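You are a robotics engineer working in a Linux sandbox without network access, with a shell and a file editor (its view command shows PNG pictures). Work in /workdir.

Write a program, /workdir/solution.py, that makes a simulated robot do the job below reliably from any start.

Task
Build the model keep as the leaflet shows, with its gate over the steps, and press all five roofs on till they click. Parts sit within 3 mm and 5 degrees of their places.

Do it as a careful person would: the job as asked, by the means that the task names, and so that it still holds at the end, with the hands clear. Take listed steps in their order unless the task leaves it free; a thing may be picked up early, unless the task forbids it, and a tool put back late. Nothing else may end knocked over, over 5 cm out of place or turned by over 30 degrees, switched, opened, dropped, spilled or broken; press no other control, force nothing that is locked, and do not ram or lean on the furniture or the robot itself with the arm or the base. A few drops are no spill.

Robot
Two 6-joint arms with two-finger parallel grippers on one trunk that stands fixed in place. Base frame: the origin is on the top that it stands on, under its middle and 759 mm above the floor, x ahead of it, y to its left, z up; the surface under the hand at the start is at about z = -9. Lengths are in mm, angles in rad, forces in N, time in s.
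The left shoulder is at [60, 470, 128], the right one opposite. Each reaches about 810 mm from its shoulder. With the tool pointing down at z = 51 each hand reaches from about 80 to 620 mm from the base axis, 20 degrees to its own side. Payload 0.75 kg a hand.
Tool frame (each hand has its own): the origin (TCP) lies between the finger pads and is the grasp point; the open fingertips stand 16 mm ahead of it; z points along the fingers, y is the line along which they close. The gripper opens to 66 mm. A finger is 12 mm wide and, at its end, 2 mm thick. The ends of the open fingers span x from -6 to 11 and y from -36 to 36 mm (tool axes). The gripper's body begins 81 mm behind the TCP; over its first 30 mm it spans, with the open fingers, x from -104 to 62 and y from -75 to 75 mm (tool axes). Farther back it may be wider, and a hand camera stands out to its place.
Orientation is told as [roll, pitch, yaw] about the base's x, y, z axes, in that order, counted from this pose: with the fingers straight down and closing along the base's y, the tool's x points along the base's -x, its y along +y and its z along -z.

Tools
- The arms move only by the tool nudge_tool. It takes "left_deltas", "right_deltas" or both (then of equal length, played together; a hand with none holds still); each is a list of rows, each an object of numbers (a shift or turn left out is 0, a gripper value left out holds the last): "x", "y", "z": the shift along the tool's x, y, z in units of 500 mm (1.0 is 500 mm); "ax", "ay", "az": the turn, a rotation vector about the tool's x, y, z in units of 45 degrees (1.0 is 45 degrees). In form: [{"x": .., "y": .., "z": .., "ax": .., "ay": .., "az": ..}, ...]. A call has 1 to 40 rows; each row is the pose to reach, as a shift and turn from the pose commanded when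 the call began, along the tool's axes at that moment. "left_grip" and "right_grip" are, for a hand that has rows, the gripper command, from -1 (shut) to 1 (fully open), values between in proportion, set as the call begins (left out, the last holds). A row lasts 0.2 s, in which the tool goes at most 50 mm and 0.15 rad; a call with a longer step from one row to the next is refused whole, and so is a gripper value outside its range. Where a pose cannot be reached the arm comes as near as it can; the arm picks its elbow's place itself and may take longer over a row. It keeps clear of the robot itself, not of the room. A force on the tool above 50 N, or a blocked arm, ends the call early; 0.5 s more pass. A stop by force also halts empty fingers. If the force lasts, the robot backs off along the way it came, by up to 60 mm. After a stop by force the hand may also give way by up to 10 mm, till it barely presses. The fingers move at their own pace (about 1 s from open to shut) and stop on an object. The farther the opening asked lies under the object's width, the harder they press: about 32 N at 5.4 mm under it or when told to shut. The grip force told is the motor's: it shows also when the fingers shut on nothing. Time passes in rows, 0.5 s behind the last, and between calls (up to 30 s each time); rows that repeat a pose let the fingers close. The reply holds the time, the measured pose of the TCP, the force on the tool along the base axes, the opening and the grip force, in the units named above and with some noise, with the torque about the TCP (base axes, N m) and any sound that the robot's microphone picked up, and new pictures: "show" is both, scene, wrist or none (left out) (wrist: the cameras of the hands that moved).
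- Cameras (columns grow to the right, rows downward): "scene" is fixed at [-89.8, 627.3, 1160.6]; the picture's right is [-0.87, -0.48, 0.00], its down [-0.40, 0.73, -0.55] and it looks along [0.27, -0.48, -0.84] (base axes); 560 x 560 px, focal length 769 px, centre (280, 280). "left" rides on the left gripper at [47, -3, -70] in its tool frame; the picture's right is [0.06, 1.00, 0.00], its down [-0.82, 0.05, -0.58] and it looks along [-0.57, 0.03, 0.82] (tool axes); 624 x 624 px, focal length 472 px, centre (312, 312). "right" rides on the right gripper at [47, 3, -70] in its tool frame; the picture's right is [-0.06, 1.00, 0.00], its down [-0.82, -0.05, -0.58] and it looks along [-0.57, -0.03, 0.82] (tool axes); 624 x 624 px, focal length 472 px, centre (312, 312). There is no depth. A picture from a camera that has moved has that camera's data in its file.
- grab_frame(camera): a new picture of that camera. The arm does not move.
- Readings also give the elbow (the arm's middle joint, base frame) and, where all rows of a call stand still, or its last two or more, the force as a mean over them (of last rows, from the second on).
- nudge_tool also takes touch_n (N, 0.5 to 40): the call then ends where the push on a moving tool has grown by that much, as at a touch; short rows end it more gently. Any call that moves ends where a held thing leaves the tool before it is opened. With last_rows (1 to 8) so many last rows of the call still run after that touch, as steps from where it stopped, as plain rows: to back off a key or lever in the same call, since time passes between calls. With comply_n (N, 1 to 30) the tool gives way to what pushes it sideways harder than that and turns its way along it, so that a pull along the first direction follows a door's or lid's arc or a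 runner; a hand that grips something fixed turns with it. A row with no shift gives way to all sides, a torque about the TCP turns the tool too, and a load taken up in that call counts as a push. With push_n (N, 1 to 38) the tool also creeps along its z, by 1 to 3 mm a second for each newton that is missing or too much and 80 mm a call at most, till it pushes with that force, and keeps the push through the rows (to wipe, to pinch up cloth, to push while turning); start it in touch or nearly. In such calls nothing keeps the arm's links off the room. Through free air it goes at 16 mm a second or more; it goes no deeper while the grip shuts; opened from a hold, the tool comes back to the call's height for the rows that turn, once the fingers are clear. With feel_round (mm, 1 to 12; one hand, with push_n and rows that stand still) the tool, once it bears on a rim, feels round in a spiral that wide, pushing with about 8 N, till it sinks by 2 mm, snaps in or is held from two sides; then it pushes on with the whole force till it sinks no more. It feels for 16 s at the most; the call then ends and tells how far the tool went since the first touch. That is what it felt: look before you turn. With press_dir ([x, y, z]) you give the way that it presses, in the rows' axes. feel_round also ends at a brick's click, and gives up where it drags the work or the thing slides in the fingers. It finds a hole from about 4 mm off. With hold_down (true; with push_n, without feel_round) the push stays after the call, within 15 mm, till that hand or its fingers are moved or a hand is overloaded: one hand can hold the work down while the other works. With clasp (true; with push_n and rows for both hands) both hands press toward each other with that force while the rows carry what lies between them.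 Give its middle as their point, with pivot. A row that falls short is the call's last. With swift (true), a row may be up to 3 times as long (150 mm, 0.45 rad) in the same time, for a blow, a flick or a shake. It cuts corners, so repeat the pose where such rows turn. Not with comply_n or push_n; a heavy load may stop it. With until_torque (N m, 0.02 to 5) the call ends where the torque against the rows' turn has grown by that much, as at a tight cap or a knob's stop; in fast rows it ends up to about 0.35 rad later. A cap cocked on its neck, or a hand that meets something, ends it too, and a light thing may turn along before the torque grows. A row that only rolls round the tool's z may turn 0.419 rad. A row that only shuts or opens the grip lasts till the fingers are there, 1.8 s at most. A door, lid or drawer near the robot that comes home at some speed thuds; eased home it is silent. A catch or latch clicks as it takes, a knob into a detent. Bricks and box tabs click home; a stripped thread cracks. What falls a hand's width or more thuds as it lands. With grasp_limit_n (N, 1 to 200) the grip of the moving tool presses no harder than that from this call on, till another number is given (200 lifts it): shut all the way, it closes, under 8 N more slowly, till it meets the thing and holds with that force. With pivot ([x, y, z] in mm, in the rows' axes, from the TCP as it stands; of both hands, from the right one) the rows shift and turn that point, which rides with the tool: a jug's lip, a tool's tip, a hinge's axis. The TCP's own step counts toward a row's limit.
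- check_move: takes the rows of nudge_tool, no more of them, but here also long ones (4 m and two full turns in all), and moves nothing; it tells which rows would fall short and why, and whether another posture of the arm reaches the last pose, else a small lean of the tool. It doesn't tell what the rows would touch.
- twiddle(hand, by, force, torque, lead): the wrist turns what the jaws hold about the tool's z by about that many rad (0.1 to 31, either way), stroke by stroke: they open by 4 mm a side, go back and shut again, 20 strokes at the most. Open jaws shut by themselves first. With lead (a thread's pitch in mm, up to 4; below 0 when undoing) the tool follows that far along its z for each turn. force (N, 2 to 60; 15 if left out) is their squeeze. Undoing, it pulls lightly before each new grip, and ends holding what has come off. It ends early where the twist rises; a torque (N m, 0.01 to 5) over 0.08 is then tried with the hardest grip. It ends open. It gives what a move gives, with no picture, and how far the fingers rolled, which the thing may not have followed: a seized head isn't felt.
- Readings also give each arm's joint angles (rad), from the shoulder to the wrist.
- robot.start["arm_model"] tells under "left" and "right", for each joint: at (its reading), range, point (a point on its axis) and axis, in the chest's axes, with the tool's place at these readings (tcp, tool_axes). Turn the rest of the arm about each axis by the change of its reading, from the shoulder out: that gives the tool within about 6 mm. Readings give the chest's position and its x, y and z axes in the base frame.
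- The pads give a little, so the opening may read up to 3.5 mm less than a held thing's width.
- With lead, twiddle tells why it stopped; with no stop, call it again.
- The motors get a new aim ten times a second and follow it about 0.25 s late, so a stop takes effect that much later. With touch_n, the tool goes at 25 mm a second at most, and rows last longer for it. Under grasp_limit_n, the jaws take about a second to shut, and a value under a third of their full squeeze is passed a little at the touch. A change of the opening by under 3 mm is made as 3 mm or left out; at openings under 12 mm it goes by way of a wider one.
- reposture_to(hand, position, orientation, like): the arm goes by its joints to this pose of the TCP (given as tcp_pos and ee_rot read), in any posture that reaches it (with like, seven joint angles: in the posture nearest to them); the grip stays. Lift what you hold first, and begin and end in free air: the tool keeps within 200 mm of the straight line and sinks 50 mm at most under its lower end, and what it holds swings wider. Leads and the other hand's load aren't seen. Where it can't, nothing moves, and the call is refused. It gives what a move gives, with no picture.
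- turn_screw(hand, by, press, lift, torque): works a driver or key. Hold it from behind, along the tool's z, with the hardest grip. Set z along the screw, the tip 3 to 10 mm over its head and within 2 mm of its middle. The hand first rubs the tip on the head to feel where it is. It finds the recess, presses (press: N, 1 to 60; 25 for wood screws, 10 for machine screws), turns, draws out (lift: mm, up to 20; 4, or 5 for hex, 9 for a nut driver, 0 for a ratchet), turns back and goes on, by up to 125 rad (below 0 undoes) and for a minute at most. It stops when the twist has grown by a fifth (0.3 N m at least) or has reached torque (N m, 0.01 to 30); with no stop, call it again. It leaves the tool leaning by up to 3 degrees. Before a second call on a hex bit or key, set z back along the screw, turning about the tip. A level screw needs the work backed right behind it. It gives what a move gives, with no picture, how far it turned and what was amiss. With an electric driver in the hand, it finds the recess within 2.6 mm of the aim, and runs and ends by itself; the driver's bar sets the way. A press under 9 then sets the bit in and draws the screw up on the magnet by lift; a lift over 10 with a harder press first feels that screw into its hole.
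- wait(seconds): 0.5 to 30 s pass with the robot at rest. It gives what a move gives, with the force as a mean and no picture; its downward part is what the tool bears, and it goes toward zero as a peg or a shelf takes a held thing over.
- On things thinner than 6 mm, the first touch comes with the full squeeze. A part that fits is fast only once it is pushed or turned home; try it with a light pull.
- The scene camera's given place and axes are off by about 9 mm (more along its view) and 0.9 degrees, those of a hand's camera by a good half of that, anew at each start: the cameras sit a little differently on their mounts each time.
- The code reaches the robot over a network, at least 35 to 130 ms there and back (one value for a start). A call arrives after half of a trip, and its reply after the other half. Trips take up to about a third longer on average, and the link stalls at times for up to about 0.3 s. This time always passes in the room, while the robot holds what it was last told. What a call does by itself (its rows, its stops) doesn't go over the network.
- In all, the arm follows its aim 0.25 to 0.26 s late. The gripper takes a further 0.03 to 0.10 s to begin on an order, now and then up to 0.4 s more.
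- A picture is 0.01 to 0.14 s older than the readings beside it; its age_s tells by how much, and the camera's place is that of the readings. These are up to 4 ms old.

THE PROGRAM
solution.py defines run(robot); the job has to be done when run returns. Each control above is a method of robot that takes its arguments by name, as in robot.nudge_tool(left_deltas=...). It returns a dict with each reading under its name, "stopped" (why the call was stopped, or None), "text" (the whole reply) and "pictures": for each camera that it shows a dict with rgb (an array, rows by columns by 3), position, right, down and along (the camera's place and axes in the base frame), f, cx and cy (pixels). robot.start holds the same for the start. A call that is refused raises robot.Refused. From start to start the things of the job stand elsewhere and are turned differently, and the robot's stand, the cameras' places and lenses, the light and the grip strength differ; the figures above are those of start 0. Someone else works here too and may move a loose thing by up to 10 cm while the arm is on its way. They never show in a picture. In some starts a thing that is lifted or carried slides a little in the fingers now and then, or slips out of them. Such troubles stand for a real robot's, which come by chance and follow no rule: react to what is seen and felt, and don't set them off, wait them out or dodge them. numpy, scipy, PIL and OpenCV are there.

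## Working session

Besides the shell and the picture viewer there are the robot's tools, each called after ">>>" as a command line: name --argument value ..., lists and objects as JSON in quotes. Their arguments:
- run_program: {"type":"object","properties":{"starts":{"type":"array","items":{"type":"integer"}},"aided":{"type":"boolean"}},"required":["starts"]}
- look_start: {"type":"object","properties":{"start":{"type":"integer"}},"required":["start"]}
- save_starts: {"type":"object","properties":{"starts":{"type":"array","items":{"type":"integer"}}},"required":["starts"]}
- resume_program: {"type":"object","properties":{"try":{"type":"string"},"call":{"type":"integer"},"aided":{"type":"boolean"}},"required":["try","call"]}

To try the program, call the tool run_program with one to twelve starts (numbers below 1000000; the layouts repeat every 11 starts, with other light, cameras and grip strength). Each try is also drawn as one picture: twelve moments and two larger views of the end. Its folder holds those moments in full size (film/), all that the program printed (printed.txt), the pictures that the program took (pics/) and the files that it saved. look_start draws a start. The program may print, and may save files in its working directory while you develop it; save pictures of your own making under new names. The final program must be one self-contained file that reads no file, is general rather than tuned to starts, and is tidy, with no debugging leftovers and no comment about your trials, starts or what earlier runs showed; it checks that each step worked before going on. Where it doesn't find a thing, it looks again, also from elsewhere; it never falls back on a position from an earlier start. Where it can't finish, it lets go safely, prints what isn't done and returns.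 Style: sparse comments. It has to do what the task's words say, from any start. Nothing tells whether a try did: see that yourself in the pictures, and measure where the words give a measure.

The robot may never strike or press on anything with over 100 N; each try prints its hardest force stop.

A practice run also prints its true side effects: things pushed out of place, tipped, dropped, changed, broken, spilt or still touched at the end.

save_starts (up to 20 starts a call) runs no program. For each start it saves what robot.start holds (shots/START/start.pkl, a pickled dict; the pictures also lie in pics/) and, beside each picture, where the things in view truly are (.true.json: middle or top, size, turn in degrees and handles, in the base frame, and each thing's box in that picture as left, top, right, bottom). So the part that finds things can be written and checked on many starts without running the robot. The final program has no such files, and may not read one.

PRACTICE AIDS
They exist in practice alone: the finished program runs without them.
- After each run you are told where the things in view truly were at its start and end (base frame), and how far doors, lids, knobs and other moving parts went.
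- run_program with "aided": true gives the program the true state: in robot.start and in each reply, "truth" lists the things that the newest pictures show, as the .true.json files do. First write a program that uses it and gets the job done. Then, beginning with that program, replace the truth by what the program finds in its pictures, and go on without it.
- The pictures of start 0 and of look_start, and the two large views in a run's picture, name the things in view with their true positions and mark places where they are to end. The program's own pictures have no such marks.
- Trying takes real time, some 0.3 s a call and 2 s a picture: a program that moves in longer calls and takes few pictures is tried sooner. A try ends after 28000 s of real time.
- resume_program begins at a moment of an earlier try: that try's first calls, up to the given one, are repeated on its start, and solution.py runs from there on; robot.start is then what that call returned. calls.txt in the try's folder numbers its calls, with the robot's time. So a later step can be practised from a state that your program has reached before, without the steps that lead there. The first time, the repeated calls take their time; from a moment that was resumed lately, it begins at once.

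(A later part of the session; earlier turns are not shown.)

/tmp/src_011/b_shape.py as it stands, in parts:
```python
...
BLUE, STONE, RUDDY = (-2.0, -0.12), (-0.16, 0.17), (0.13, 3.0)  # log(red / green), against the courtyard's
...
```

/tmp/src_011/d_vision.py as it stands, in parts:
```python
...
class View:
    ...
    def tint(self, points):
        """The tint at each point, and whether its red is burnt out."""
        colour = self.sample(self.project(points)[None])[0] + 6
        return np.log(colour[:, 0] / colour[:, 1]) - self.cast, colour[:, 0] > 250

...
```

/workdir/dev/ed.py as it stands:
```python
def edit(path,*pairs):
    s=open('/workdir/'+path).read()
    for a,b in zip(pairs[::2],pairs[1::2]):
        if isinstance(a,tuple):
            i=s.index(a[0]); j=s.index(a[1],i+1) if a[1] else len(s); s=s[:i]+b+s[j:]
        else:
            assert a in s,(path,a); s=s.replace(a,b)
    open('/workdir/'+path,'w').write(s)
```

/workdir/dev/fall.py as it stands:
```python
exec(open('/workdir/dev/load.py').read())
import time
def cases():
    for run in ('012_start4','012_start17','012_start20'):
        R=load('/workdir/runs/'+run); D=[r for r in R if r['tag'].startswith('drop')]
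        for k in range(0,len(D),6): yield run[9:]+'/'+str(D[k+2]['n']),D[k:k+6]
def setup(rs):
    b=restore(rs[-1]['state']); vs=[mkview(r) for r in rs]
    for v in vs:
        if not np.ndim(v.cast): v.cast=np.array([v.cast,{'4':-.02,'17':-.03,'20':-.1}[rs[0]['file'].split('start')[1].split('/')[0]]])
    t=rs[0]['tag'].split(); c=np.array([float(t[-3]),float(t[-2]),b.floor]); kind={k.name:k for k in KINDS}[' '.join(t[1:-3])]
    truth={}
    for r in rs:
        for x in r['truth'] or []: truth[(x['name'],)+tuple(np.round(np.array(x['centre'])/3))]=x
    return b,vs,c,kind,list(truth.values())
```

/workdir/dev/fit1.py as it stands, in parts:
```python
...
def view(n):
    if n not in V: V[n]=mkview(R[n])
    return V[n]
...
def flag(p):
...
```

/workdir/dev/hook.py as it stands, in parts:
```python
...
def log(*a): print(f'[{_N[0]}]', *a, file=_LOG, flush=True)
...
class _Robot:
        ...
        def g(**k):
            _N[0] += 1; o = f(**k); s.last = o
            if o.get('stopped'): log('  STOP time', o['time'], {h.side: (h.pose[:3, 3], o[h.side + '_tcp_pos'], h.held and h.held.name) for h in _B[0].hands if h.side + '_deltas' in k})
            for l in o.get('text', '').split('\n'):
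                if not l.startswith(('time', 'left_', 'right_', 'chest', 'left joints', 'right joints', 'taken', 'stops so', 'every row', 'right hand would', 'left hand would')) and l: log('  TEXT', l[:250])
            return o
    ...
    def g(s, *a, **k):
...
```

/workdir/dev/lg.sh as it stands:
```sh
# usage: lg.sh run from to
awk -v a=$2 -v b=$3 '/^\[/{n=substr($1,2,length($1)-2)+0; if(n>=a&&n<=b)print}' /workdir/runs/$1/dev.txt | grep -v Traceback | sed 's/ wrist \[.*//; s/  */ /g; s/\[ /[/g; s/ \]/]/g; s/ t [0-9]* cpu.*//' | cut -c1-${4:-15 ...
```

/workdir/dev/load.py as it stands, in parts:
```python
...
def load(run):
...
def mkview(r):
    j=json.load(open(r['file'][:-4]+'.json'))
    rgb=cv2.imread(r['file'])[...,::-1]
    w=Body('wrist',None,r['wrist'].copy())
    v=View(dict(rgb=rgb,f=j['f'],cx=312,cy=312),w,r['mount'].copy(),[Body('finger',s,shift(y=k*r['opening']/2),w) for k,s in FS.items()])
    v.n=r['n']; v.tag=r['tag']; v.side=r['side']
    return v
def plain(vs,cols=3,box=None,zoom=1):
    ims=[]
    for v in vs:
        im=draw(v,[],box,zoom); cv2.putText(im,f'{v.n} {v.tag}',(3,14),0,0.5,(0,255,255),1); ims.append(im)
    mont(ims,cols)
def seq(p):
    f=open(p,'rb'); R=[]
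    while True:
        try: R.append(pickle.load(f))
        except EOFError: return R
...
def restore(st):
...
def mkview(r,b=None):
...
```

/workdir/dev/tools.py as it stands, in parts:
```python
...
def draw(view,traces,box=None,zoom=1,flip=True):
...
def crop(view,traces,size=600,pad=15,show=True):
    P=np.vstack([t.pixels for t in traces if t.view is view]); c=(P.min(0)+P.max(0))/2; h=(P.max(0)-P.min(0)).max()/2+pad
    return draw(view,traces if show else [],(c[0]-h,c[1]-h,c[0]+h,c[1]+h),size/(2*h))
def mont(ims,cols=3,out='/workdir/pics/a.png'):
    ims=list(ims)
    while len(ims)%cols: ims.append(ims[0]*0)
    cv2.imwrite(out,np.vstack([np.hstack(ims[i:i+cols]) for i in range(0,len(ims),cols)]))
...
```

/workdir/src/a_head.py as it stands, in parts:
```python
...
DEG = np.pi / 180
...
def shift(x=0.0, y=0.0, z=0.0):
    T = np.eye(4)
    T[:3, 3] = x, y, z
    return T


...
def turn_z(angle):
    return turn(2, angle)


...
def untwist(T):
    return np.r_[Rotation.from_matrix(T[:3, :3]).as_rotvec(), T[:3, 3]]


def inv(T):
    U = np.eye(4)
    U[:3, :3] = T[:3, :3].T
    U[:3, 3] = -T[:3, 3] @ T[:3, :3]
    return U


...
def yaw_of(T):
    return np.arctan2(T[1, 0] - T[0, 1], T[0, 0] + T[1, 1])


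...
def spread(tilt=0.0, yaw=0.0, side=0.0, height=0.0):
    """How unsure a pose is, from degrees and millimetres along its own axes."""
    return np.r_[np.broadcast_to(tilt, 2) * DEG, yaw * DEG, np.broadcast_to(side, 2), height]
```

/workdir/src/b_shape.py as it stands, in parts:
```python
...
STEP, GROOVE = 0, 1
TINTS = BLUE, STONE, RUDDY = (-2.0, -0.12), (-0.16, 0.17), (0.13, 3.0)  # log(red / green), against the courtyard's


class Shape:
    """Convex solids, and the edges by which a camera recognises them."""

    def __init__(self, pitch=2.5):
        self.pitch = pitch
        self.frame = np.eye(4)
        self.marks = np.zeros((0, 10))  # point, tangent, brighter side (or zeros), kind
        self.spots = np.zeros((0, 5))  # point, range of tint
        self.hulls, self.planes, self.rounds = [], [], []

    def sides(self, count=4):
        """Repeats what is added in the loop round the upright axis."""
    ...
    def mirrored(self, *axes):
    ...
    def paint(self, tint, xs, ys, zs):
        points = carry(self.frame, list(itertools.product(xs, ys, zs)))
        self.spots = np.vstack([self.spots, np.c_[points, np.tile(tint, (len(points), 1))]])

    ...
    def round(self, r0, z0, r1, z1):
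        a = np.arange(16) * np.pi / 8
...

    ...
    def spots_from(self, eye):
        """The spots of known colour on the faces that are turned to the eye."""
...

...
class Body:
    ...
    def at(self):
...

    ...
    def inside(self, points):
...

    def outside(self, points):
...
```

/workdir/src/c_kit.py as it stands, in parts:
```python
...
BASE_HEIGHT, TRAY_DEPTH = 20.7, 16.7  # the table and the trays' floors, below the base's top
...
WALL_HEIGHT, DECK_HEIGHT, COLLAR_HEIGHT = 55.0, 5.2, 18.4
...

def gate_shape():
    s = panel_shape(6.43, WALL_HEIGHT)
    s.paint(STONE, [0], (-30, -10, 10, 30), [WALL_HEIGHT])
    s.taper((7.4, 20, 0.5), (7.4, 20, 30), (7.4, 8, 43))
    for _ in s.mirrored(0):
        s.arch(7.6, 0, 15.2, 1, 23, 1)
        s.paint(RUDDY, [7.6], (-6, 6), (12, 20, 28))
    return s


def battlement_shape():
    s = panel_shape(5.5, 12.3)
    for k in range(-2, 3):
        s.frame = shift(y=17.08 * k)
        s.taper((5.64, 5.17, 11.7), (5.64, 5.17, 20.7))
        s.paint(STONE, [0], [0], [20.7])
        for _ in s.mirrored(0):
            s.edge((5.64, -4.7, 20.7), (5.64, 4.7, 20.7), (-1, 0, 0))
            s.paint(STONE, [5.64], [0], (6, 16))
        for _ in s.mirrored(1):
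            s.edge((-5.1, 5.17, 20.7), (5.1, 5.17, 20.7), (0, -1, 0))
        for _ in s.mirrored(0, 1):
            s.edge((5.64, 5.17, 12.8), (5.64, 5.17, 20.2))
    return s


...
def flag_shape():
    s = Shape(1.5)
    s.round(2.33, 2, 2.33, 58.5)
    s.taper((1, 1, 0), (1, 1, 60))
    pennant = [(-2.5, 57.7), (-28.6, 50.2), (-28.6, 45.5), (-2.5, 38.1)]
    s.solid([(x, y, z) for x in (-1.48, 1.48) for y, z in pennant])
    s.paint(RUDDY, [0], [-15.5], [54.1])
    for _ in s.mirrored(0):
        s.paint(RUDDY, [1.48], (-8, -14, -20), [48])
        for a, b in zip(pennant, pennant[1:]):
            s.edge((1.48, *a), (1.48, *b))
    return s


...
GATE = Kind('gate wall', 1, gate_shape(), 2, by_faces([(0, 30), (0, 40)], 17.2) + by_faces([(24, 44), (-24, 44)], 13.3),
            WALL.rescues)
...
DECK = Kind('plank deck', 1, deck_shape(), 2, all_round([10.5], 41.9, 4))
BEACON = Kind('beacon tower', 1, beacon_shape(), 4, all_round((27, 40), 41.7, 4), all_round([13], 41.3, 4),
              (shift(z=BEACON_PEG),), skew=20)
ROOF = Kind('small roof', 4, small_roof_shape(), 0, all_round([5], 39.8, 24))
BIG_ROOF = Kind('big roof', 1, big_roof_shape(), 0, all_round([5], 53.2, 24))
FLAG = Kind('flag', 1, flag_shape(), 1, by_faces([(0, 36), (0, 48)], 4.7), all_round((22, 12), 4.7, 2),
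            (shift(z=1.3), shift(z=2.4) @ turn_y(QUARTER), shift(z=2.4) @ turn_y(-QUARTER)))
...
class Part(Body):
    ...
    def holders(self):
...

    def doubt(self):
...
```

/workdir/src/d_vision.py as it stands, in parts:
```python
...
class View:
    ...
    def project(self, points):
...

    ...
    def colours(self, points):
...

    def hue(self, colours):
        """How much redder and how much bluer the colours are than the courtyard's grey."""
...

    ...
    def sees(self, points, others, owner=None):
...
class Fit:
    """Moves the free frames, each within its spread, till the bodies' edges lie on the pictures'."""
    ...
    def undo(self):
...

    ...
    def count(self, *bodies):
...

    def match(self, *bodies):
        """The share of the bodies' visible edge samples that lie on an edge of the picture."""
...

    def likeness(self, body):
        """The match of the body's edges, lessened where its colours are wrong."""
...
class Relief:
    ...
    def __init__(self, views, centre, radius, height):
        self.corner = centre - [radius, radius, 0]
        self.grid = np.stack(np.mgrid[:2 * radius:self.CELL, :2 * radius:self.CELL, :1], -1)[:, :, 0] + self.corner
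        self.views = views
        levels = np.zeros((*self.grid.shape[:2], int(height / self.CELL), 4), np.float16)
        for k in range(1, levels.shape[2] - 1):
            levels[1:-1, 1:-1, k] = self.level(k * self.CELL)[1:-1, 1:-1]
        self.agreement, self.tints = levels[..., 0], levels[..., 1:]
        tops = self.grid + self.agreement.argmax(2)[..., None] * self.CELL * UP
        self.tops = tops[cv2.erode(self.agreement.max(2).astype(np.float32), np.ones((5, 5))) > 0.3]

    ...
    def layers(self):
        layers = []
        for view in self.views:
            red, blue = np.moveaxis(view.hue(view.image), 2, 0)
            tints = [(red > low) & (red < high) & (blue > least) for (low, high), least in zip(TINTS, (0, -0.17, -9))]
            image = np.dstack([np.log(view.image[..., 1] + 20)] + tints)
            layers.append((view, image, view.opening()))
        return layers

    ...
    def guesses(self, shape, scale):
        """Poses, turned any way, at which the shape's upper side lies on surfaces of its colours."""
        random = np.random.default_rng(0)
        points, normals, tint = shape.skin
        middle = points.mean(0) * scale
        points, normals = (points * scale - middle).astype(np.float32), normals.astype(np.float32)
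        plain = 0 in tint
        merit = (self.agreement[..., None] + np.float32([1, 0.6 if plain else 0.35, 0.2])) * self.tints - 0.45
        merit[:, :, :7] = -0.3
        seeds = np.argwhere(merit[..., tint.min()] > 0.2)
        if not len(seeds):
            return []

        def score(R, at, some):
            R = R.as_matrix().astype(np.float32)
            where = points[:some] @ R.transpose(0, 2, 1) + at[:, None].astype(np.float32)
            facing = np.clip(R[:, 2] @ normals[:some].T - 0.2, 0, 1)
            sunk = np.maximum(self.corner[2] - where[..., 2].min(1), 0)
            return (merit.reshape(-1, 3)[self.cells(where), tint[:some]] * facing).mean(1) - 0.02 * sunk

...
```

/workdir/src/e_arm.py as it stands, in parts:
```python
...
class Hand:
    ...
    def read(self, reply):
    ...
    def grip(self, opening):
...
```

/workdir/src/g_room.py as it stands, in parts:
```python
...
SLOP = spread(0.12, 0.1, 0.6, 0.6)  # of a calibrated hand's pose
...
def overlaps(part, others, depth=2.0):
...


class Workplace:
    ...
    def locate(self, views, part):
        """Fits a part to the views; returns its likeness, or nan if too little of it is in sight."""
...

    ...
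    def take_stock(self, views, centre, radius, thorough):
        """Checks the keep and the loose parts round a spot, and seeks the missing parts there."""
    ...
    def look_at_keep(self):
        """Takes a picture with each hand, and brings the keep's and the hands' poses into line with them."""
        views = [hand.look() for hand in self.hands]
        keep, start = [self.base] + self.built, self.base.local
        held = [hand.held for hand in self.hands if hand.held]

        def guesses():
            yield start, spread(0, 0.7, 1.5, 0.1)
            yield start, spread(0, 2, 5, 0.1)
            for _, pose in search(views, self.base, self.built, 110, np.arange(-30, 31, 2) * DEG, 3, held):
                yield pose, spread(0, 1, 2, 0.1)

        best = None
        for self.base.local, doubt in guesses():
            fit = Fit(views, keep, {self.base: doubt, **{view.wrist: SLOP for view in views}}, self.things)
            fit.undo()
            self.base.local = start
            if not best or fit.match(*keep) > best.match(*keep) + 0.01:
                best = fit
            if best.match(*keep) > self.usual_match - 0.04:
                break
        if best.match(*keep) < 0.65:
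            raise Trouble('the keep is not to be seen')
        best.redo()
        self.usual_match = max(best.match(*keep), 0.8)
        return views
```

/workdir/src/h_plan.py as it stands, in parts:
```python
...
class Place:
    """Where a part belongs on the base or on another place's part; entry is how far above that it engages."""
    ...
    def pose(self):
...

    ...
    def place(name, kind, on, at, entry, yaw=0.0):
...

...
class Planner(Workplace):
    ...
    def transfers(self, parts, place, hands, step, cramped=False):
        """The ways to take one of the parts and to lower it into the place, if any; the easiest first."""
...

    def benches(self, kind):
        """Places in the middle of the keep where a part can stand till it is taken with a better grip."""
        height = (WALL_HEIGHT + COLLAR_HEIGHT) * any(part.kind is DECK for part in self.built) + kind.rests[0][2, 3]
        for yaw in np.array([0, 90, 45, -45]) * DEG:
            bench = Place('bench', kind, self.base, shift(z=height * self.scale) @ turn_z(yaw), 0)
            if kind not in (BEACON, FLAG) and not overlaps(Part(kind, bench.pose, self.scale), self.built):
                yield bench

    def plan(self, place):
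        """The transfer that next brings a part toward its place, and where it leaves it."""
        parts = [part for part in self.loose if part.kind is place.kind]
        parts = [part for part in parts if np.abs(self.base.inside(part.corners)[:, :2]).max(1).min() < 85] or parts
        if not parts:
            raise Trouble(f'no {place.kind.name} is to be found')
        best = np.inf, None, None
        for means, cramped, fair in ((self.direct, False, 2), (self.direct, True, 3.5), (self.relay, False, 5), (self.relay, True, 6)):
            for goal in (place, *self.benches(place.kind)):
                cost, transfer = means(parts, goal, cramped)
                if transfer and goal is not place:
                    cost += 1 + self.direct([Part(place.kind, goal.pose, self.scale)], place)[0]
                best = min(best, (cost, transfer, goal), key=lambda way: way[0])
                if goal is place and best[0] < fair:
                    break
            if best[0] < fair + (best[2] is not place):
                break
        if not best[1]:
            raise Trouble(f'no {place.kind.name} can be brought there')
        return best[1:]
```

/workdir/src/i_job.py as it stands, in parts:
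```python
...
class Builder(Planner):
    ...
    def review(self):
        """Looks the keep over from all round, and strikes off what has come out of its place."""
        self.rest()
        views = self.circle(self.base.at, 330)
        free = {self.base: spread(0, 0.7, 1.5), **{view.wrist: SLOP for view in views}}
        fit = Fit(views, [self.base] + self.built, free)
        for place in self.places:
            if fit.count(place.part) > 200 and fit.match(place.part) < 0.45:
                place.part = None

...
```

View /workdir/pics/a.png

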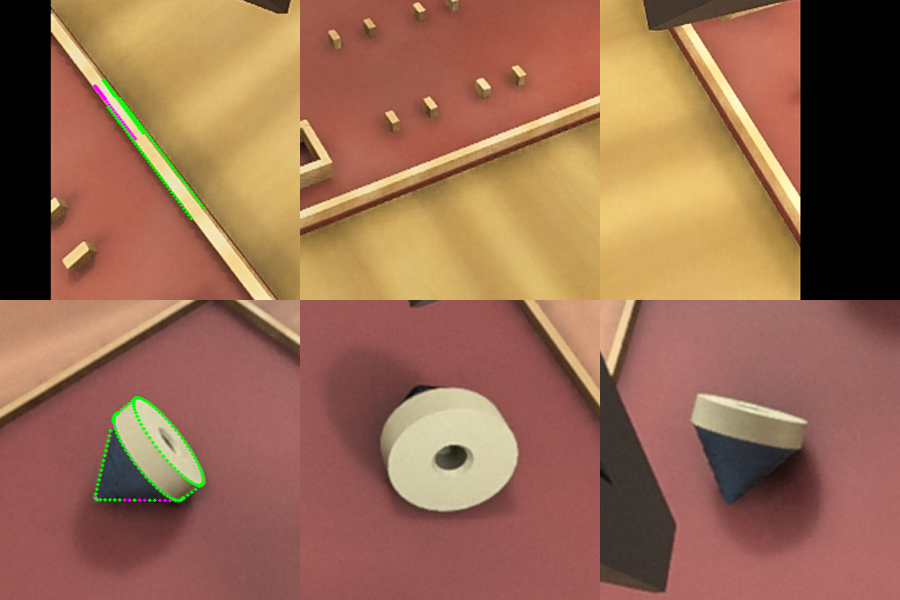

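```bash
cd /workdir && cat > /tmp/u8.py <<'EOF'
exec(open('/workdir/dev/load.py').read())
run='/workdir/runs/021_start12'; A=load(run)
vs=[mkview(r) for r in A if 749<r['n']<=761]; ims=[]
for v in vs:
    c=v.project(np.array([341,-210,6.])); ims.append(draw(v,[],(c[0]-90,c[1]-90,c[0]+90,c[1]+90),250/180))
mont(ims,3)
run='/workdir/runs/021_start24'; n,name,st=seq(run+'/plans.pkl')[-1]; b=restore(st)
p=[p for p in b.loose if p.kind is ROOF][0]; place=[q for q in b.places if q.name==name][0]
for h in b.hands:
    F=list(itertools.islice(b.transfers([p],None,[h],15),50)); print(h.side,'firsts',len(F),[round(t.cost,1) for t in F[:8]])
    S=[w for w in b.transfers([Part(ROOF,place.pose,b.scale)],place,[h],15) if np.allclose(w.end,w.start)]; print(' seconds',len(S))
    for bench in list(b.benches(ROOF))[:1]:
        S=[w for w in b.transfers([Part(ROOF,bench.pose,b.scale)],bench,[h],15) if np.allclose(w.end,w.start)]; print(' bench seconds',len(S))
print(place.pose[:3,3])
EOF
timeout 570 python3 /tmp/u8.py; sh dev/lg.sh 021_start14 255 290 170
```

```text
left firsts 0 []
 seconds 0
right firsts 50 [np.float64(0.1), np.float64(0.2), np.float64(0.3), np.float64(0.3), np.float64(0.3), np.float64(0.4), np.float64(0.5), np.float64(0.6)]
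 seconds 79
[ 379.44 -101.36  105.95]
[259] took w 12.2 of 13.1 [0. -0. 0. 0.1 0. -0.2] 33.4
[262] fit look_at_keep base 1700 match 0.81 like 0.99 base [0. 0. -0.1 -0.6 -0.4 -0.]
[262] fit look_at_keep base 1700 match 0.81 like 0.99 base [0. 0. -0.1 -0.6 -0.4 -0.]
[262] fit look_at_keep base 1700 match 0.81 like 0.99 base [0. 0. -0.1 1. 0.1 -0.]
[262] fit look_at_keep base 594 match 0.84 like 0.89 base [0. 0. 0.1 0.9 -0.4 -0.]
[262] held window wall [-0.1 0.4 0.2 -0.6 1.1 1.7] L0.84
[262] fit aim_at window wall 895 match 0.84 like 0.86 pinch [0.1 -0. -0. 0.1 -0.1 -0.]
[263] TEXT left hand out of reach, approached as far as the arm can: row 17 (row 17: the arm would meet the other arm; short by 7.0 mm and 0.0 rad)
[263] step aim [-2.5 -0. 95.] at [18.2 -2.1 100.2] F [-0.6 2.1 0.1] w 12.2
[263] TROUBLE lower a pose was out of reach
[265] TEXT left hand out of reach, approached as far as the arm can: row 1 (row 1: the arm would meet the other arm; short by 17.0 mm and 0.035 rad)
[265] TROUBLE compose a pose was out of reach
[268] TROUBLE compose a move was refused (it found no way there; nothing moved)
[271] reset left [-0.3 0.9 -0.2 1.1 1.1 6.3]
[274] step aim [-1.2 2.6 18.3] at [-0.4 -0.7 23.8] F [0.1 -0.5 0.9] w 12.2
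[275] step aim [-0.8 3. 13.5] at [0.9 -0.4 18.4] F [0.7 -0.1 0.7] w 12.2
[276] step aim [-1.5 3.2 10.3] at [0.6 -0.1 15.2] F [0.4 0.2 0.7] w 12.2
[277] step aim [-1.1 2. 10.3] at [0.6 -0. 15.2] F [0. -0.1 1.1] w 12.2
[278] lower aim [-1.6 3.1 -1.2] at [0.5 -0.1 7.] F [-1.1 1. 10.2] w 12.2
[279] lower aim [-1.4 2.7 -8.8] at [1. -1.7 6.7] F [-4.6 4.6 19.] w 12.2
[280] lower aim [1.1 4.1 -9.5] at [0.8 -1.8 6.8] F [-5.1 3.5 19.8] w 12.2
[281] lower aim [-4.9 3.1 -9.6] at [0.8 -1.7 6.7] F [-2.4 4.4 22.8] w 12.2
[282] lower aim [-0.7 5.6 -9.5] at [0.8 -2. 6.9] F [-2.3 1.5 21.3] w 12.2
[283] lower aim [-0.3 -4.3 -5.1] at [2.1 -6.7 6.8] F [-6. 6.3 17.7] w 12.2
[283] lower -> 6.8
```

View /workdir/pics/a.png

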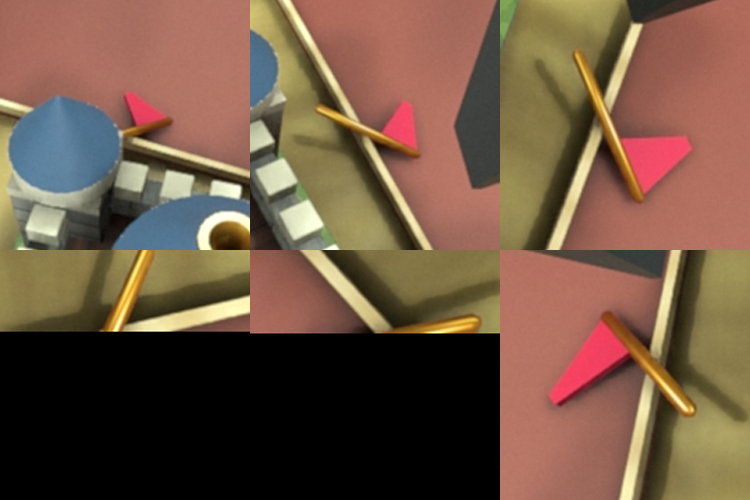

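```bash
cd /workdir && sh dev/lg.sh 021_start14 240 254 130 | grep -v "step\|lower" ; sh dev/lg.sh 021_start14 284 330 130 | grep -v "step\|lower aim"; cat > /tmp/u9.py <<'EOF'
exec(open('/workdir/dev/load.py').read())
run='/workdir/runs/021_start14'; A=load(run)
for r in A:
    if 245<r['n']<320: T=r['state']['things'][0][1]; print(r['n'],T[:3,3].round(),round(yaw_of(T)/DEG,1),end='; ')
plain([mkview(r) for r in A if r['n'] in (261,262)],2,None,0.7)
EOF
python3 /tmp/u9.py
```

```text
[250] fit look_at_keep base 1836 match 0.88 like 0.98 base [0. 0. 0. -0.2 -0. -0.]
[250] fit inspect window wall 278 match 0.90 like 0.90 window wall [-0.3 0.1 0.1 -0.2 0.5 0.1]
[250] == back window wall left window wall [354.6 232.4 -2.8] cost 0.56 lean 5 m13 s0 pinch [0. 0. 29.6] q [-1. 0.7 1.2 -0. 1.2 0.
[251] watch [35] [223.5 -68.2 185.1] worker yaw -61
[253] fit find_again window wall 156 match 0.93 like 0.93 window wall [0.1 0.2 0. -0.7 -0.4 1.1]
[299] SCAN [360. 226.4 -2.2] 125
[299] fit <genexpr> base 1776 match 0.45 like 0.12 base [0. 0. 0. 0. 0. 0.]
[299] fit <genexpr> base 1777 match 0.45 like 0.13 base [0. 0. 0.1 0.3 -0.2 0.]
[299] found
[299] found window wall [358.0, 226.0, 12.0] -173 t90 L0.91;
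[299] missing {} clutter 3009 cpu 139
[299] == back window wall left window wall [336. 350.6 -2.7] cost 0.72 lean -0 m13 s0 pinch [0. 16.8 40.4] q [-1.2 0.7 1.1 -0. 1.4
[300] watch [35] [120.8 -124.8 183.2] worker yaw -61
[302] fit find_again window wall 178 match 0.95 like 0.95 window wall [0. 0.2 -0.1 -0.7 -0.1 1.2]
[308] took w 12.2 of 13.1 [0. -0.1 0. -0.3 0. -1.1] 32.9
[311] fit look_at_keep base 1745 match 0.42 like 0.11 base [0. 0. -0. 0.5 -0.5 -0.]
[311] fit look_at_keep base 1746 match 0.42 like 0.11 base [0. 0. -0. 0.5 -0.5 -0.]
[311] fit look_at_keep base 1675 match 0.81 like 0.99 base [0. 0. -0. 0.4 0.4 -0.]
[311] held window wall [-0.1 0.3 -0. -0.4 -0.3 -0.1] L0.88
[311] fit aim_at window wall 2008 match 0.83 like 0.90 pinch [0. 0. -0. 0. -0. -0.]
[324] lower -> 0.3
[328] fit look_at_keep base 1984 match 0.81 like 1.00 base [0. 0. -0. 0.2 0.1 -0.]
[328] fit inspect window wall 302 match 0.90 like 0.90 window wall [0. -0.2 -0.2 0.5 -1.1 -0.1]
[328] RELAY left [0. -29.6 27.1] [-75.7 58.1 -58.1 -14.4 -30. 27.1] meet [45.7 29.4 -127. 286. 231.1 121.7]
[328] == left window wall right window wall [357.9 225.7 11.9] cost 1.11 lean 15 m13 s0 pinch [0. 0. 40.4] q [1.2 0.6 1.2 -0.2 1.1
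249 [308.  -6.  14.] 29.4; 250 [308.  -6.  14.] 29.4; 253 [308.  -6.  14.] 29.4; 261 [308.  -6.  14.] 29.4; 262 [308.  -6.  14.] 29.4; 289 [206. -63.  14.] 29.5; 291 [206. -63.  14.] 29.5; 293 [206. -63.  14.] 29.5; 295 [206. -63.  14.] 29.5; 297 [206. -63.  14.] 29.5; 299 [206. -63.  14.] 29.5; 302 [206. -63.  14.] 29.5; 310 [206. -63.  14.] 29.5; 311 [206. -63.  14.] 29.5; 
```

View /workdir/pics/a.png

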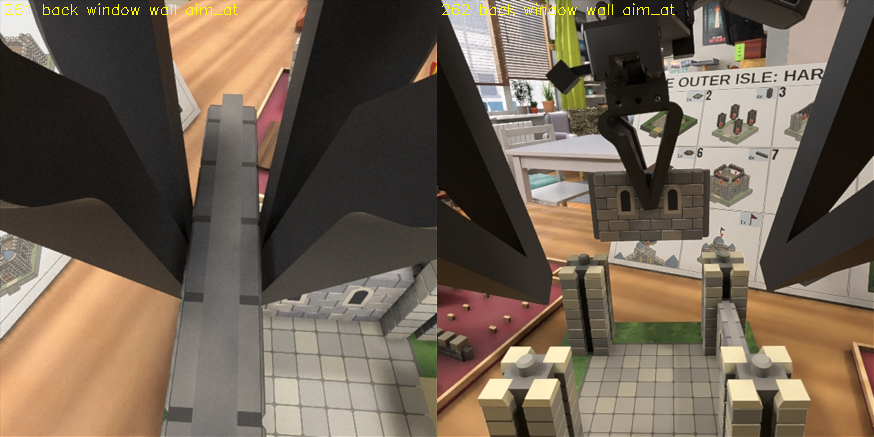

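```bash
cd /workdir && cat > /tmp/v1.py <<'EOF'
exec(open('/workdir/dev/load.py').read())
seen=set()
for run in sorted(glob.glob('/workdir/runs/01[6-9]_*')+glob.glob('/workdir/runs/02*'))[::-1]:
    k=run.split('start')[1]
    if k in seen: continue
    try: A=load(run)
    except Exception: continue
    H=[];F=[]
    for r in A:
        if 'state' not in r or not r['tag'].startswith('flag'): continue
        try: v=mkview(r)
        except Exception: continue
        b=v.b; fl=[p for p in b.things if p.name=='flag']
        if fl:
            p=fl[0]; s=p.shape.spots_from(p.inside(v.camera.at)); P=p.outside(s[:,:3]); P=P[v.sees(P,b.things)]
            if len(P): H+=list(v.hue(v.colours(P)))
        for t in b.fixed:
            if t.name=='tray':
                P=t.outside([(x,y,0) for x in range(-110,111,20) for y in range(-110,111,20)]); P=P[v.sees(P,b.things)]
                if len(P): F+=list(v.hue(v.colours(P)))
        if len(H)>40: break
    if H and F: seen.add(k); H=np.array(H);F=np.array(F); print(k,'flag',np.percentile(H[:,0],[25,50,75]),'felt',np.percentile(F[:,0],[50,97]),end=' | ')
EOF
timeout 570 python3 /tmp/v1.py 2>&1 | grep -v "^pics"
```

```text
4 flag [0.9  1.04 1.1 ] felt [0.57 0.66] | 20 flag [1.02 1.21 1.27] felt [0.56 0.64] | 16 flag [0.88 0.97 1.12] felt [0.41 0.46] | 14 flag [1.06 1.18 1.28] felt [0.58 0.67] | 12 flag [1.02 1.02 1.02] felt [0.46 0.54] | 8 flag [1.02 1.04 1.07] felt [0.5  0.62] | 6 flag [0.95 1.18 1.41] felt [0.4  0.45] | 2 flag [0.89 1.02 1.14] felt [0.54 0.66] | 1 flag [0.73 0.93 0.95] felt [0.49 0.58] | 0 flag [1.13 1.32 1.49] felt [0.49 0.61] | 7 flag [0.84 0.97 1.02] felt [0.49 0.62] | 5 flag [0.79 0.96 1.09] felt [0.46 0.56] | 3 flag [0.97 1.01 1.13] felt [0.44 0.5 ] | 10 flag [0.86 0.97 0.99] felt [0.5  0.57] | 
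```

```bash
cd /workdir && cp -r src /tmp/src_021 && cat > /tmp/e4.py <<'EOF'
import sys; sys.path.insert(0,'/workdir/dev')
from ed import edit
edit('src/b_shape.py', ("TINTS = BLUE", "\n\n\nclass Shape"), """# Ranges of log(red / green), against the courtyard's grey.
TINTS = BLUE, STONE, RUDDY, SCARLET = (-2.0, -0.12), (-0.16, 0.17), (0.13, 3.0), (0.7, 3.0)""")
edit('src/c_kit.py', """        s.paint(RUDDY, [1.48], (-8, -14, -20), [48])
""", """        s.paint(SCARLET, [1.48], (-8, -14, -20), [48])
        s.paint(RUDDY, [2.33], [0], (28, 48))
""", """    s.paint(RUDDY, [0], [-15.5], [54.1])
""", "")
edit('src/d_vision.py', "int(height / self.CELL), 4), np.float16)", "int(height / self.CELL), 1 + len(TINTS)), np.float16)",
"(0, -0.17, -9))]", "(0, -0.17, -9, -0.1))]",
"0.6 if plain else 0.35, 0.2]))", "0.6 if plain else 0.35, 0.2, 1.5]))",
"""        merit[:, :, :7] = -0.3
        seeds = np.argwhere(merit[..., tint.min()] > 0.2)
""", """        merit[:, :, :7, :3] = -0.3
        seeds = np.argwhere(merit[..., 3 if 3 in tint else tint.min()] > 0.2)
""",
"merit.reshape(-1, 3)", "merit.reshape(-1, len(TINTS))")
edit('src/g_room.py',
"""        best = None
        for self.base.local""", """        def evidence(fit, level):
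            return (fit.match(*keep) - level) * fit.count(*keep)

        best = None
        for self.base.local""",
"fit.match(*keep) > best.match(*keep) + 0.01:", "evidence(fit, 0.56) > evidence(best, 0.55):",
"        if best.match(*keep) < 0.65:", "        if evidence(best, 0.63) < 10:")
edit('src/i_job.py',
"""        free = {self.base: spread(0, 0.7, 1.5), **{view.wrist: SLOP for view in views}}
""", """        flag = self.built[-1]
        free = {self.base: spread(0, 0.7, 1.5), flag: flag.doubt(), **{view.wrist: SLOP for view in views}}
""", "fit.match(place.part) < 0.45", "fit.match(place.part) < 0.38")
edit('src/h_plan.py',
("    def benches(self, kind):", "    def plan(self"), '''    def benches(self, kind):
        """Places in the middle of the keep, or else beside it, where a part can stand till it is taken with a better grip."""
        height = (WALL_HEIGHT + COLLAR_HEIGHT) * any(part.kind is DECK for part in self.built)
        spots = [(0, 0, height, yaw) for yaw in ((0, 90, 45, -45) if kind.turns else [0])]
        if kind in (BEACON, ROOF, BIG_ROOF):
            spots = [(x, y, -BASE_HEIGHT, 0) for x in (-135, 135) for y in (-70, 0, 70)]
        for x, y, z, yaw in spots * (kind is not FLAG):
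            local = shift(*np.multiply((x, y, z + kind.rests[0][2, 3]), self.scale)) @ turn_z(yaw * DEG)
            if not overlaps(Part(kind, self.base.pose @ local, self.scale), self.built + self.fixed + self.loose * bool(x), 1):
                yield Place('bench', kind, self.base, local, 0)

''')
EOF
python3 /tmp/e4.py; cat > /tmp/v2.py <<'EOF'
exec(open('/workdir/dev/load.py').read())
import time,re
for a in sys.argv[1:]:
    run,n=a.split(':'); n=int(n); run='/workdir/runs/'+run; A=load(run)
    line=[l for l in open(run+'/dev.txt') if l.startswith(f'[{n}] SCAN')][0]; c=np.array(re.findall(r'-?\d+\.?\d*',line)[1:4],float)
    R=[r for r in A if n-12<r['n']<=n]; b=restore(R[0]['state']); vs=[mkview(r) for r in R]; old=list(b.loose); t=time.time()
    b.take_stock(vs,c,125,True); print(a,[(p.name,p.at.round(),round(np.arccos(p.pose[2,2])/DEG),round(b.locate(vs,p),2)) for p in b.loose if p not in old],round(time.time()-t),flush=True)
EOF
timeout 570 python3 /tmp/v2.py 021_start12:761 020_start1:729 020_start2:1153 020_start4:749 020_start4:775 020_start4:1156 021_start4:763 021_start16:867 021_start12:1322 020_start2:330 020_start2:381; grep -h "found flag" runs/020_start[12]/dev.txt | tail -2 | cut -c1-80;  cat /tmp/t10.py
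```

```text
021_start12:761 [('flag', array([ 360., -179.,   17.]), 104, 0.68)] 46
020_start1:729 [] 35
020_start2:1153 [] 36
020_start4:749 [] 43
020_start4:775 [('flag', array([ 208., -175.,    6.]), 93, 0.74)] 44
020_start4:1156 [('flag', array([549., 513.,   0.]), 90, 0.79)] 46
021_start4:763 [('flag', array([ 420., -135.,    1.]), 92, 0.76)] 42
021_start16:867 [('flag', array([ 344., -476.,   10.]), 98, 0.72)] 34
021_start12:1322 [] 31
020_start2:330 [] 20
020_start2:381 [] 20
[768]   found flag [425.0, -377.0, 0.0] 100 t88 L0.79;
[1205]   found flag [505.0, -408.0, 8.0] -158 t96 L0.74;
exec(open('/workdir/dev/fall.py').read())
np.set_printoptions(precision=0)
for run in sys.argv[1:]:
    R=load('runs/'+run); b=restore(R[18]['state']); it=iter([R[18:24],R[24:30]])
    b.circle=lambda c,d:[mkview(r) for r in next(it)]
    ft=b.find_tray; ms=[]
    def f(v,c): ft(v,c); t=b.fixed[-1]; ms.append(round(float(Fit(v,[t],{t:spread()},b.things).match(t)),2))
    b.find_tray=f
    t=time.time(); b.survey(); out=[len(b.loose),len(b.clutter),ms]
    for pl in b.places:
        while not pl.part:
            tr,to=b.plan(pl)
            out.append('%.1f'%tr.cost+('B' if to is not pl else ' %s l%.0f m%.0f s%.0f %s|'%(pl.name[:16],np.arcsin(-tr.tool[2,0])/DEG,tr.margin,tr.skew/DEG,tr.grasp[:2,0]*10) if tr.cost>2 or tr.margin!=13 or tr.after else ''))
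            tr.part.put(to.pose,to.host)
            if to is pl: pl.part=tr.part; b.loose.remove(tr.part); b.built.append(tr.part)
    print(run[4:],'%.0fs'%(time.time()-t),*out,flush=True)
```

```bash
cd /workdir && cat > /tmp/v3.py <<'EOF'
exec(open('/workdir/dev/load.py').read())
seen=set()
for run in sorted(glob.glob('/workdir/runs/01[6-9]_*')+glob.glob('/workdir/runs/02*'))[::-1]:
    k=run.split('start')[1]
    if k in seen: continue
    try: A=load(run); S=seq(run+'/states.pkl'); b=restore(S[0][2])
    except Exception: continue
    seen.add(k); p=[p for p in b.loose if p.kind is FLAG][0]
    f=Fit([mkview(r) for r in A[24:30]],[p],{p:p.doubt()},b.things+p.holders(),8); o=['%d/%d'%(100*f.likeness(p),100*f.match(p))]
    for i,r in enumerate(A):
        if r['tag'] in('flag take',) or r['tag'] in ('flag aim_at','flag inspect') and r['side']=='right':
            b=restore(r['state']); p=[p for p in b.loose if p.kind is FLAG][0]; vs=[mkview(x,b) for x in A[i-(r['tag']!='flag take'):i+1]]
            f=Fit(vs,[p],{p:spread(2,2,2,2),**{v.wrist:SLOP for v in vs}},b.things); o.append('%s%d/%d'%(r['tag'][5],100*f.likeness(p),100*f.match(p)) if f.likeness(p)<f.match(p)-.02 else '')
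    print(k,*o,end=' | ')
EOF
timeout 570 python3 /tmp/v3.py 2>&1 | grep -v "^pics" | tr -s ' '
```

```text
4 89/89 t81/88 | 24 82/82 | 20 91/91 | 16 88/88 t81/88 | 14 89/89 | 12 85/85 | 8 85/85 | 6 81/81 | 2 93/93 t64/69 | 1 87/87 | 0 92/92 | 9 91/91 | 7 91/91 i67/91 | 5 90/90 | 3 89/89 | 10 83/83 | 32 95/95 | 30 87/87 t29/52 | 29 91/91 i86/93 | 28 82/82 | 27 89/89 | 26 91/91 | 25 89/89 | 22 75/75 | 
```

```bash
cd /workdir && cat > /tmp/v4.py <<'EOF'
exec(open('/workdir/dev/load.py').read())
run='/workdir/runs/020_start2'; A=load(run)
st=[s for s in seq(run+'/states.pkl') if s[0]==657][0][2]; g=[p for p in restore(st).loose if p.kind is GATE][0]
R=[r for r in A if 318<r['n']<=330]; b=restore(R[0]['state']); vs=[mkview(r) for r in R]
loc=b.locate
def f(v,p):
    L=loc(v,p)
    if p.kind is GATE and L>0.47: print('%.2f'%L,(untwist(inv(g.pose)@p.pose)/[DEG,DEG,DEG,1,1,1]).round(1))
    return L
b.locate=f
b.take_stock(vs,np.array([329.3,44.3,b.floor]),125,True)
EOF
timeout 570 python3 /tmp/v4.py | head
```

```text
(no output)
```

```bash
cd /workdir && cat > /tmp/e5.py <<'EOF'
import sys; sys.path.insert(0,'/workdir/dev')
from ed import edit
edit('src/c_kit.py', """        s.paint(RUDDY, [7.6], (-6, 6), (12, 20, 28))
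""", """        s.paint(RUDDY, [7.6], (-6, 6), (12, 20, 28))
        s.paint(STONE, [6.43], (-24, 24), [20])
""")
EOF
python3 /tmp/e5.py; cat > /tmp/v5.py <<'EOF'
exec(open('/workdir/dev/load.py').read())
for run,tag in (('019_start7','flag inspect'),('020_start2','flag take'),('021_start4','flag take'),('018_start29','flag inspect')):
    for r in load('/workdir/runs/'+run):
        if r['tag']==tag:
            v=mkview(r); b=v.b; p=[p for p in b.loose if p.kind is FLAG][0]; Fit([v],[p],{p:spread(2,2,2,2)},b.things)
            s=p.shape.spots_from(p.inside(v.camera.at)); s=s[v.sees(p.outside(s[:,:3]),b.things)]
            if len(s): c=v.colours(p.outside(s[:,:3])); print(run,r['n'],*['%d:%.2f(%d)'%(a[1],h,cc[0]) for a,h,cc in zip(s,v.hue(c)[:,0],c)])
EOF
python3 /tmp/v5.py; python3 /tmp/v2.py 020_start2:330 020_start2:381 021_start16:355 021_start20:351
```

```text
019_start7 937 -8:1.09(199) -14:1.09(199) -20:1.09(199) 0:0.40(155) 0:0.26(146)
019_start7 940 0:0.41(176) 0:0.14(170)
019_start7 943 -8:0.99(221) -14:0.98(221) -20:0.99(221) 0:0.30(193) 0:0.20(200)
019_start7 968 -8:1.05(180) -14:1.03(181) -20:1.03(177) 0:0.28(132) 0:0.35(130)
020_start2 1208 -8:0.93(251) -14:0.94(244) -20:0.95(238) 0:0.30(176) 0:-0.08(254)
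020_start2 1221 -8:1.02(214) -14:1.04(217) -20:1.06(218) 0:0.28(86) 0:0.26(187)
020_start2 1224 -8:1.03(223) -14:1.03(228) -20:1.06(227) 0:0.27(94) 0:0.24(209)
021_start4 766 -8:0.85(157) -14:0.85(159) -20:0.83(155) 0:0.10(215) 0:0.24(171)
021_start4 781 -8:0.88(140) -14:0.87(138) -20:0.88(141) 0:0.23(132) 0:0.20(191)
018_start29 601 -8:1.02(139) -14:1.03(138) -20:1.04(137) 0:0.12(131) 0:0.34(95)
020_start2:330 [('gate wall', array([364., 104.,  18.]), 91, 0.62)] 24
020_start2:381 [] 23
021_start16:355 [('gate wall', array([310.,  89.,   8.]), 10, 0.79)] 28
021_start20:351 [('gate wall', array([347., 134.,  -2.]), 10, 0.79)] 25
```

```bash
cd /workdir && cat > /tmp/e6.py <<'EOF'
import sys; sys.path.insert(0,'/workdir/dev')
from ed import edit
edit('src/c_kit.py', """        s.paint(RUDDY, [2.33], [0], (28, 48))
""", "", """    for _ in s.mirrored(0):
        s.paint(SCARLET""", """    s.paint(RUDDY, [0], [0], (28, 48))
    for _ in s.mirrored(0):
        s.paint(SCARLET""")
EOF
python3 /tmp/e6.py; cat > /tmp/v6.py <<'EOF'
exec(open('/workdir/dev/load.py').read())
run='/workdir/runs/020_start2'; A=load(run)
st=[s for s in seq(run+'/states.pkl') if s[0]==657][0][2]; g=[p for p in restore(st).loose if p.kind is GATE][0]
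R=[r for r in A if 645<r['n']<=657]; b=restore(R[0]['state']); vs=[mkview(r) for r in R]
f=Fit(vs,[g],{g:g.doubt(),**{v.wrist:SLOP for v in vs}},b.things); print(f.match(g))
vs=sorted(vs,key=lambda v:-sum(len(t.points) for t in f.traces if t.view is v))[:2]
mont([crop(v,[t for t in f.traces if t.view is v],480,8) for v in vs],2)
R=[r for r in A if 318<r['n']<=330]; vs=[mkview(r) for r in R]
f=Fit(vs,[g],{g:g.doubt(),**{v.wrist:SLOP for v in vs}},b.things); print(f.match(g))
EOF
python3 /tmp/v6.py
```

```text
0.7923781
0.7610543
```

View /workdir/pics/a.png

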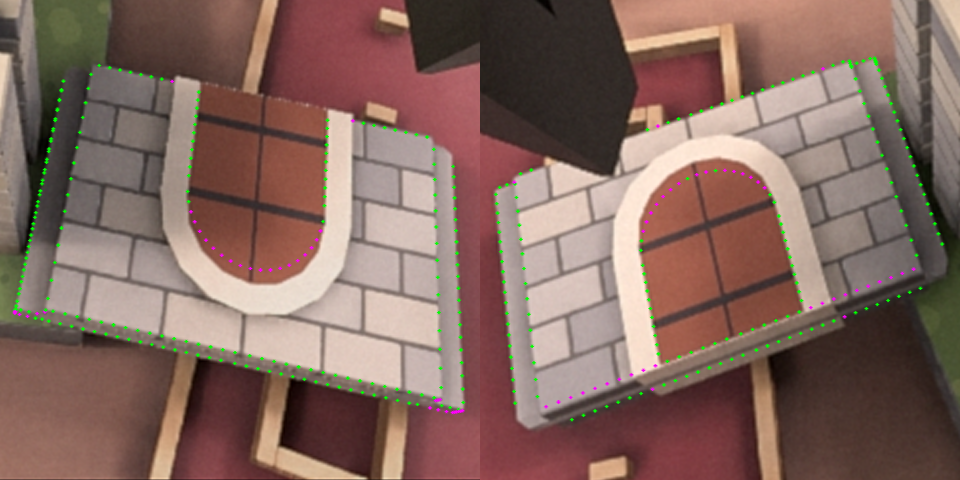

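```bash
cd /workdir && cat > /tmp/v7.py <<'EOF'
exec(open('/workdir/dev/load.py').read())
import inspect
src=open('/workdir/src/c_kit.py').read(); src=src[src.index('def gate_shape'):src.index('def battlement_shape')]
cases=[]
for run,n in (('020_start2',657),('021_start16',355),('021_start20',351)):
    run='/workdir/runs/'+run; st=[s for s in seq(run+'/states.pkl') if s[0]>=n][0][2]; b=restore(st); g=[p for p in b.loose if p.kind is GATE][0]
    cases.append((b,g,[mkview(r) for r in load(run) if n-12<r['n']<=n]))
for sp in (23,25,25.5,26,26.5,27):
    exec(src.replace('15.2, 1, 23, 1',f'15.2, 1, {sp}, 1')); S=gate_shape(); o=[]
    for b,g,vs in cases:
        g.shape=S; f=Fit(vs,[g],{g:g.doubt(),**{v.wrist:SLOP for v in vs}},b.things); o.append('%.3f'%f.match(g)); f.undo()
    print(sp,*o)
EOF
python3 /tmp/v7.py
```

```text
23 0.792 0.832 0.852
25 0.795 0.833 0.840
25.5 0.845 0.822 0.810
26 0.867 0.798 0.786
26.5 0.871 0.793 0.782
27 0.850 0.797 0.781
```

```bash
cd /workdir && cat > /tmp/v8.py <<'EOF'
exec(open('/workdir/dev/load.py').read())
import time
n,name,st=seq('/workdir/runs/021_start24/plans.pkl')[-1]; b=restore(st); p=[p for p in b.loose if p.kind is ROOF][0]
rest=shift(*-p.at*[1,1,0])@shift(z=-b.floor)@p.pose; rest[2,3]/=b.scale
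rng=np.random.default_rng(1)
for run in sys.argv[1:]:
    out=[]
    for n,name,st in seq(f'/workdir/runs/{run}/states.pkl'):
        if 'roof' not in name or name=='big roof': continue
        b=restore(st); pl=[p for p in b.places if p.name==name][0]; rs=[p for p in b.loose if p.kind is ROOF]
        p=rs[0]; b.loose=[q for q in b.loose if q not in rs[1:]]; b.clutter=b.clutter[:0]
        p.local=shift(*p.at[:2]+[25,0],b.floor+rest[2,3]*(b.scale-1))@turn_z(rng.uniform(0,7))@rest; t0=time.time()
        try: t,g=b.plan(pl); out.append('%s %.1f %s %ds'%(name[:-5],t.cost,g.local[:2,3].round() if g is not pl else '',time.time()-t0))
        except Trouble as e: out.append(name+' FAIL %ds'%(time.time()-t0))
    print(run,' | '.join(out),flush=True)
EOF
timeout 570 python3 /tmp/v8.py 021_start24 018_start22 018_start25 018_start27 018_start28 018_start30
```

```text
021_start24 front left 0.6  7s | back left 1.2  7s | front right 1.9  7s | back right 0.4 [-149.   77.] 14s
018_start22 front left 0.7  7s | front left 0.7  7s | back left 1.4  8s | front right 1.9  7s | back right 0.7 [-134.   70.] 13s
018_start25 front left 0.7  7s | back left 0.7  7s | front right 1.9  7s | back right 1.9  7s
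018_start27 front left 0.7  7s | back left 1.1  7s | front right 1.3  7s | back right 2.1  7s | back right 2.1  7s
018_start28 front left 0.7  4s | back left 0.8  4s | front right 2.0  4s | back right 2.1  4s
018_start30 front left 0.7  6s | back left 0.8  6s | front right 2.0  6s | back right 2.1  6s
```

```bash
cd /workdir && sed -i "s/for sp in (23,25,25.5,26,26.5,27):/for x,sp in ((8.2,26.2),(8.6,25.7),(8.6,26.2),(9,26.2)):/; s/src.replace('15.2, 1, 23, 1',f'15.2, 1, {sp}, 1')/src.replace('7.6, 0, 15.2, 1, 23, 1',f'{x}, 0, 15.2, 1, {sp}, 1')/; s/print(sp,/print(x,sp,/" /tmp/v7.py && python3 /tmp/v7.py
```

```text
8.2 26.2 0.895 0.927 0.924
8.6 25.7 0.888 0.943 0.925
8.6 26.2 0.899 0.941 0.923
9 26.2 0.900 0.940 0.922
```

```bash
cd /workdir && sed -i 's/s.arch(7.6, 0, 15.2, 1, 23, 1)/s.arch(8.6, 0, 15.2, 1, 26.1, 1)/' src/c_kit.py && cat runs/019*/dev.txt runs/02*/dev.txt | grep "found [a-z]" | tr ';' '\n' | sed 's/.*found //; s/\[.*\] *-*[0-9]* / /' | awk '{t=$(NF-1); sub(/t/,"",t); if(NF>2 && t+0>8){k=$1; a[k]=a[k] " " t ":" substr($NF,4)}} END{for(k in a) print k, a[k]}' 2>/dev/null; python3 /tmp/v2.py 020_start2:330 020_start2:381; timeout 400 python3 /tmp/t10.py 021_start14 021_start16 018_start22 2>&1 | cut -c1-330
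```

```text
020_start2:330 [('gate wall', array([364., 104.,  17.]), 89, 0.79)] 20
020_start2:381 [('gate wall', array([364., 104.,  17.]), 89, 0.8)] 18
start14 54s 20 1120 [0.77, 0.95] 0.5 0.6 0.2 0.0 0.2B 0.2 0.2 0.5 0.3 0.5 0.7B 1.0 0.5 1.0 0.9 0.2 0.4 1.4 0.8 1.3 0.2 1.4
start16 64s 20 1598 [0.82, 0.94] 1.2 0.4 0.2 0.1 0.3B 0.2 1.2 0.3 0.2 0.2 2.4 right battlement l30 m13 s0 [0. 9.]| 1.3 0.9 0.8 0.2 0.4 0.9 0.4 1.8 back right roof l-10 m7 s0 [-10.  -0.]| 0.0 0.6
start22 56s 20 687 [0.79, 0.95] 1.6 0.6 0.4 0.1 0.9B 0.2 1.8 0.3 0.4 0.1 2.4 right battlement l30 m13 s0 [-0. -9.]| 1.5 0.7 1.4 0.0 0.4 0.7 0.8 1.7 0.0 0.4
```

```bash
cd /workdir && python3 - <<'EOF'
import re,glob,collections
D=collections.defaultdict(list)
for f in glob.glob('runs/019*/dev.txt')+glob.glob('runs/02*/dev.txt'):
    for m in re.finditer(r'([a-z]+ ?[a-z]*) \[[^\]]*\] -?\d+ t(\d+) L0\.(\d+)',open(f).read()):
        D[m[1].replace('found ',''),int(m[2])>8].append(int(m[3]))
for k,v in sorted(D.items()): print(k,len(v),sorted(v)[:7])
EOF
```

```text
('battlement', False) 80 [73, 76, 76, 77, 78, 78, 78]
('battlement', True) 7 [78, 86, 86, 88, 88, 88, 89]
('beacon tower', False) 23 [80, 81, 84, 84, 85, 85, 85]
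('beacon tower', True) 2 [87, 88]
('big roof', False) 24 [89, 90, 92, 92, 92, 93, 93]
('big roof', True) 2 [89, 94]
('corner tower', False) 79 [74, 75, 77, 77, 77, 78, 78]
('corner tower', True) 4 [85, 86, 87, 87]
('flag', False) 18 [90, 91, 91, 91, 92, 92, 92]
('flag', True) 10 [57, 72, 74, 77, 78, 79, 81]
('gate wall', False) 18 [80, 80, 81, 81, 82, 82, 82]
('gate wall', True) 3 [80, 85, 85]
('plank deck', False) 22 [85, 86, 89, 90, 91, 91, 91]
('small roof', False) 85 [79, 87, 89, 89, 89, 90, 90]
('small roof', True) 4 [88, 89, 89, 95]
('window wall', False) 58 [84, 84, 85, 87, 87, 87, 87]
('window wall', True) 5 [90, 90, 91, 92, 97]
```

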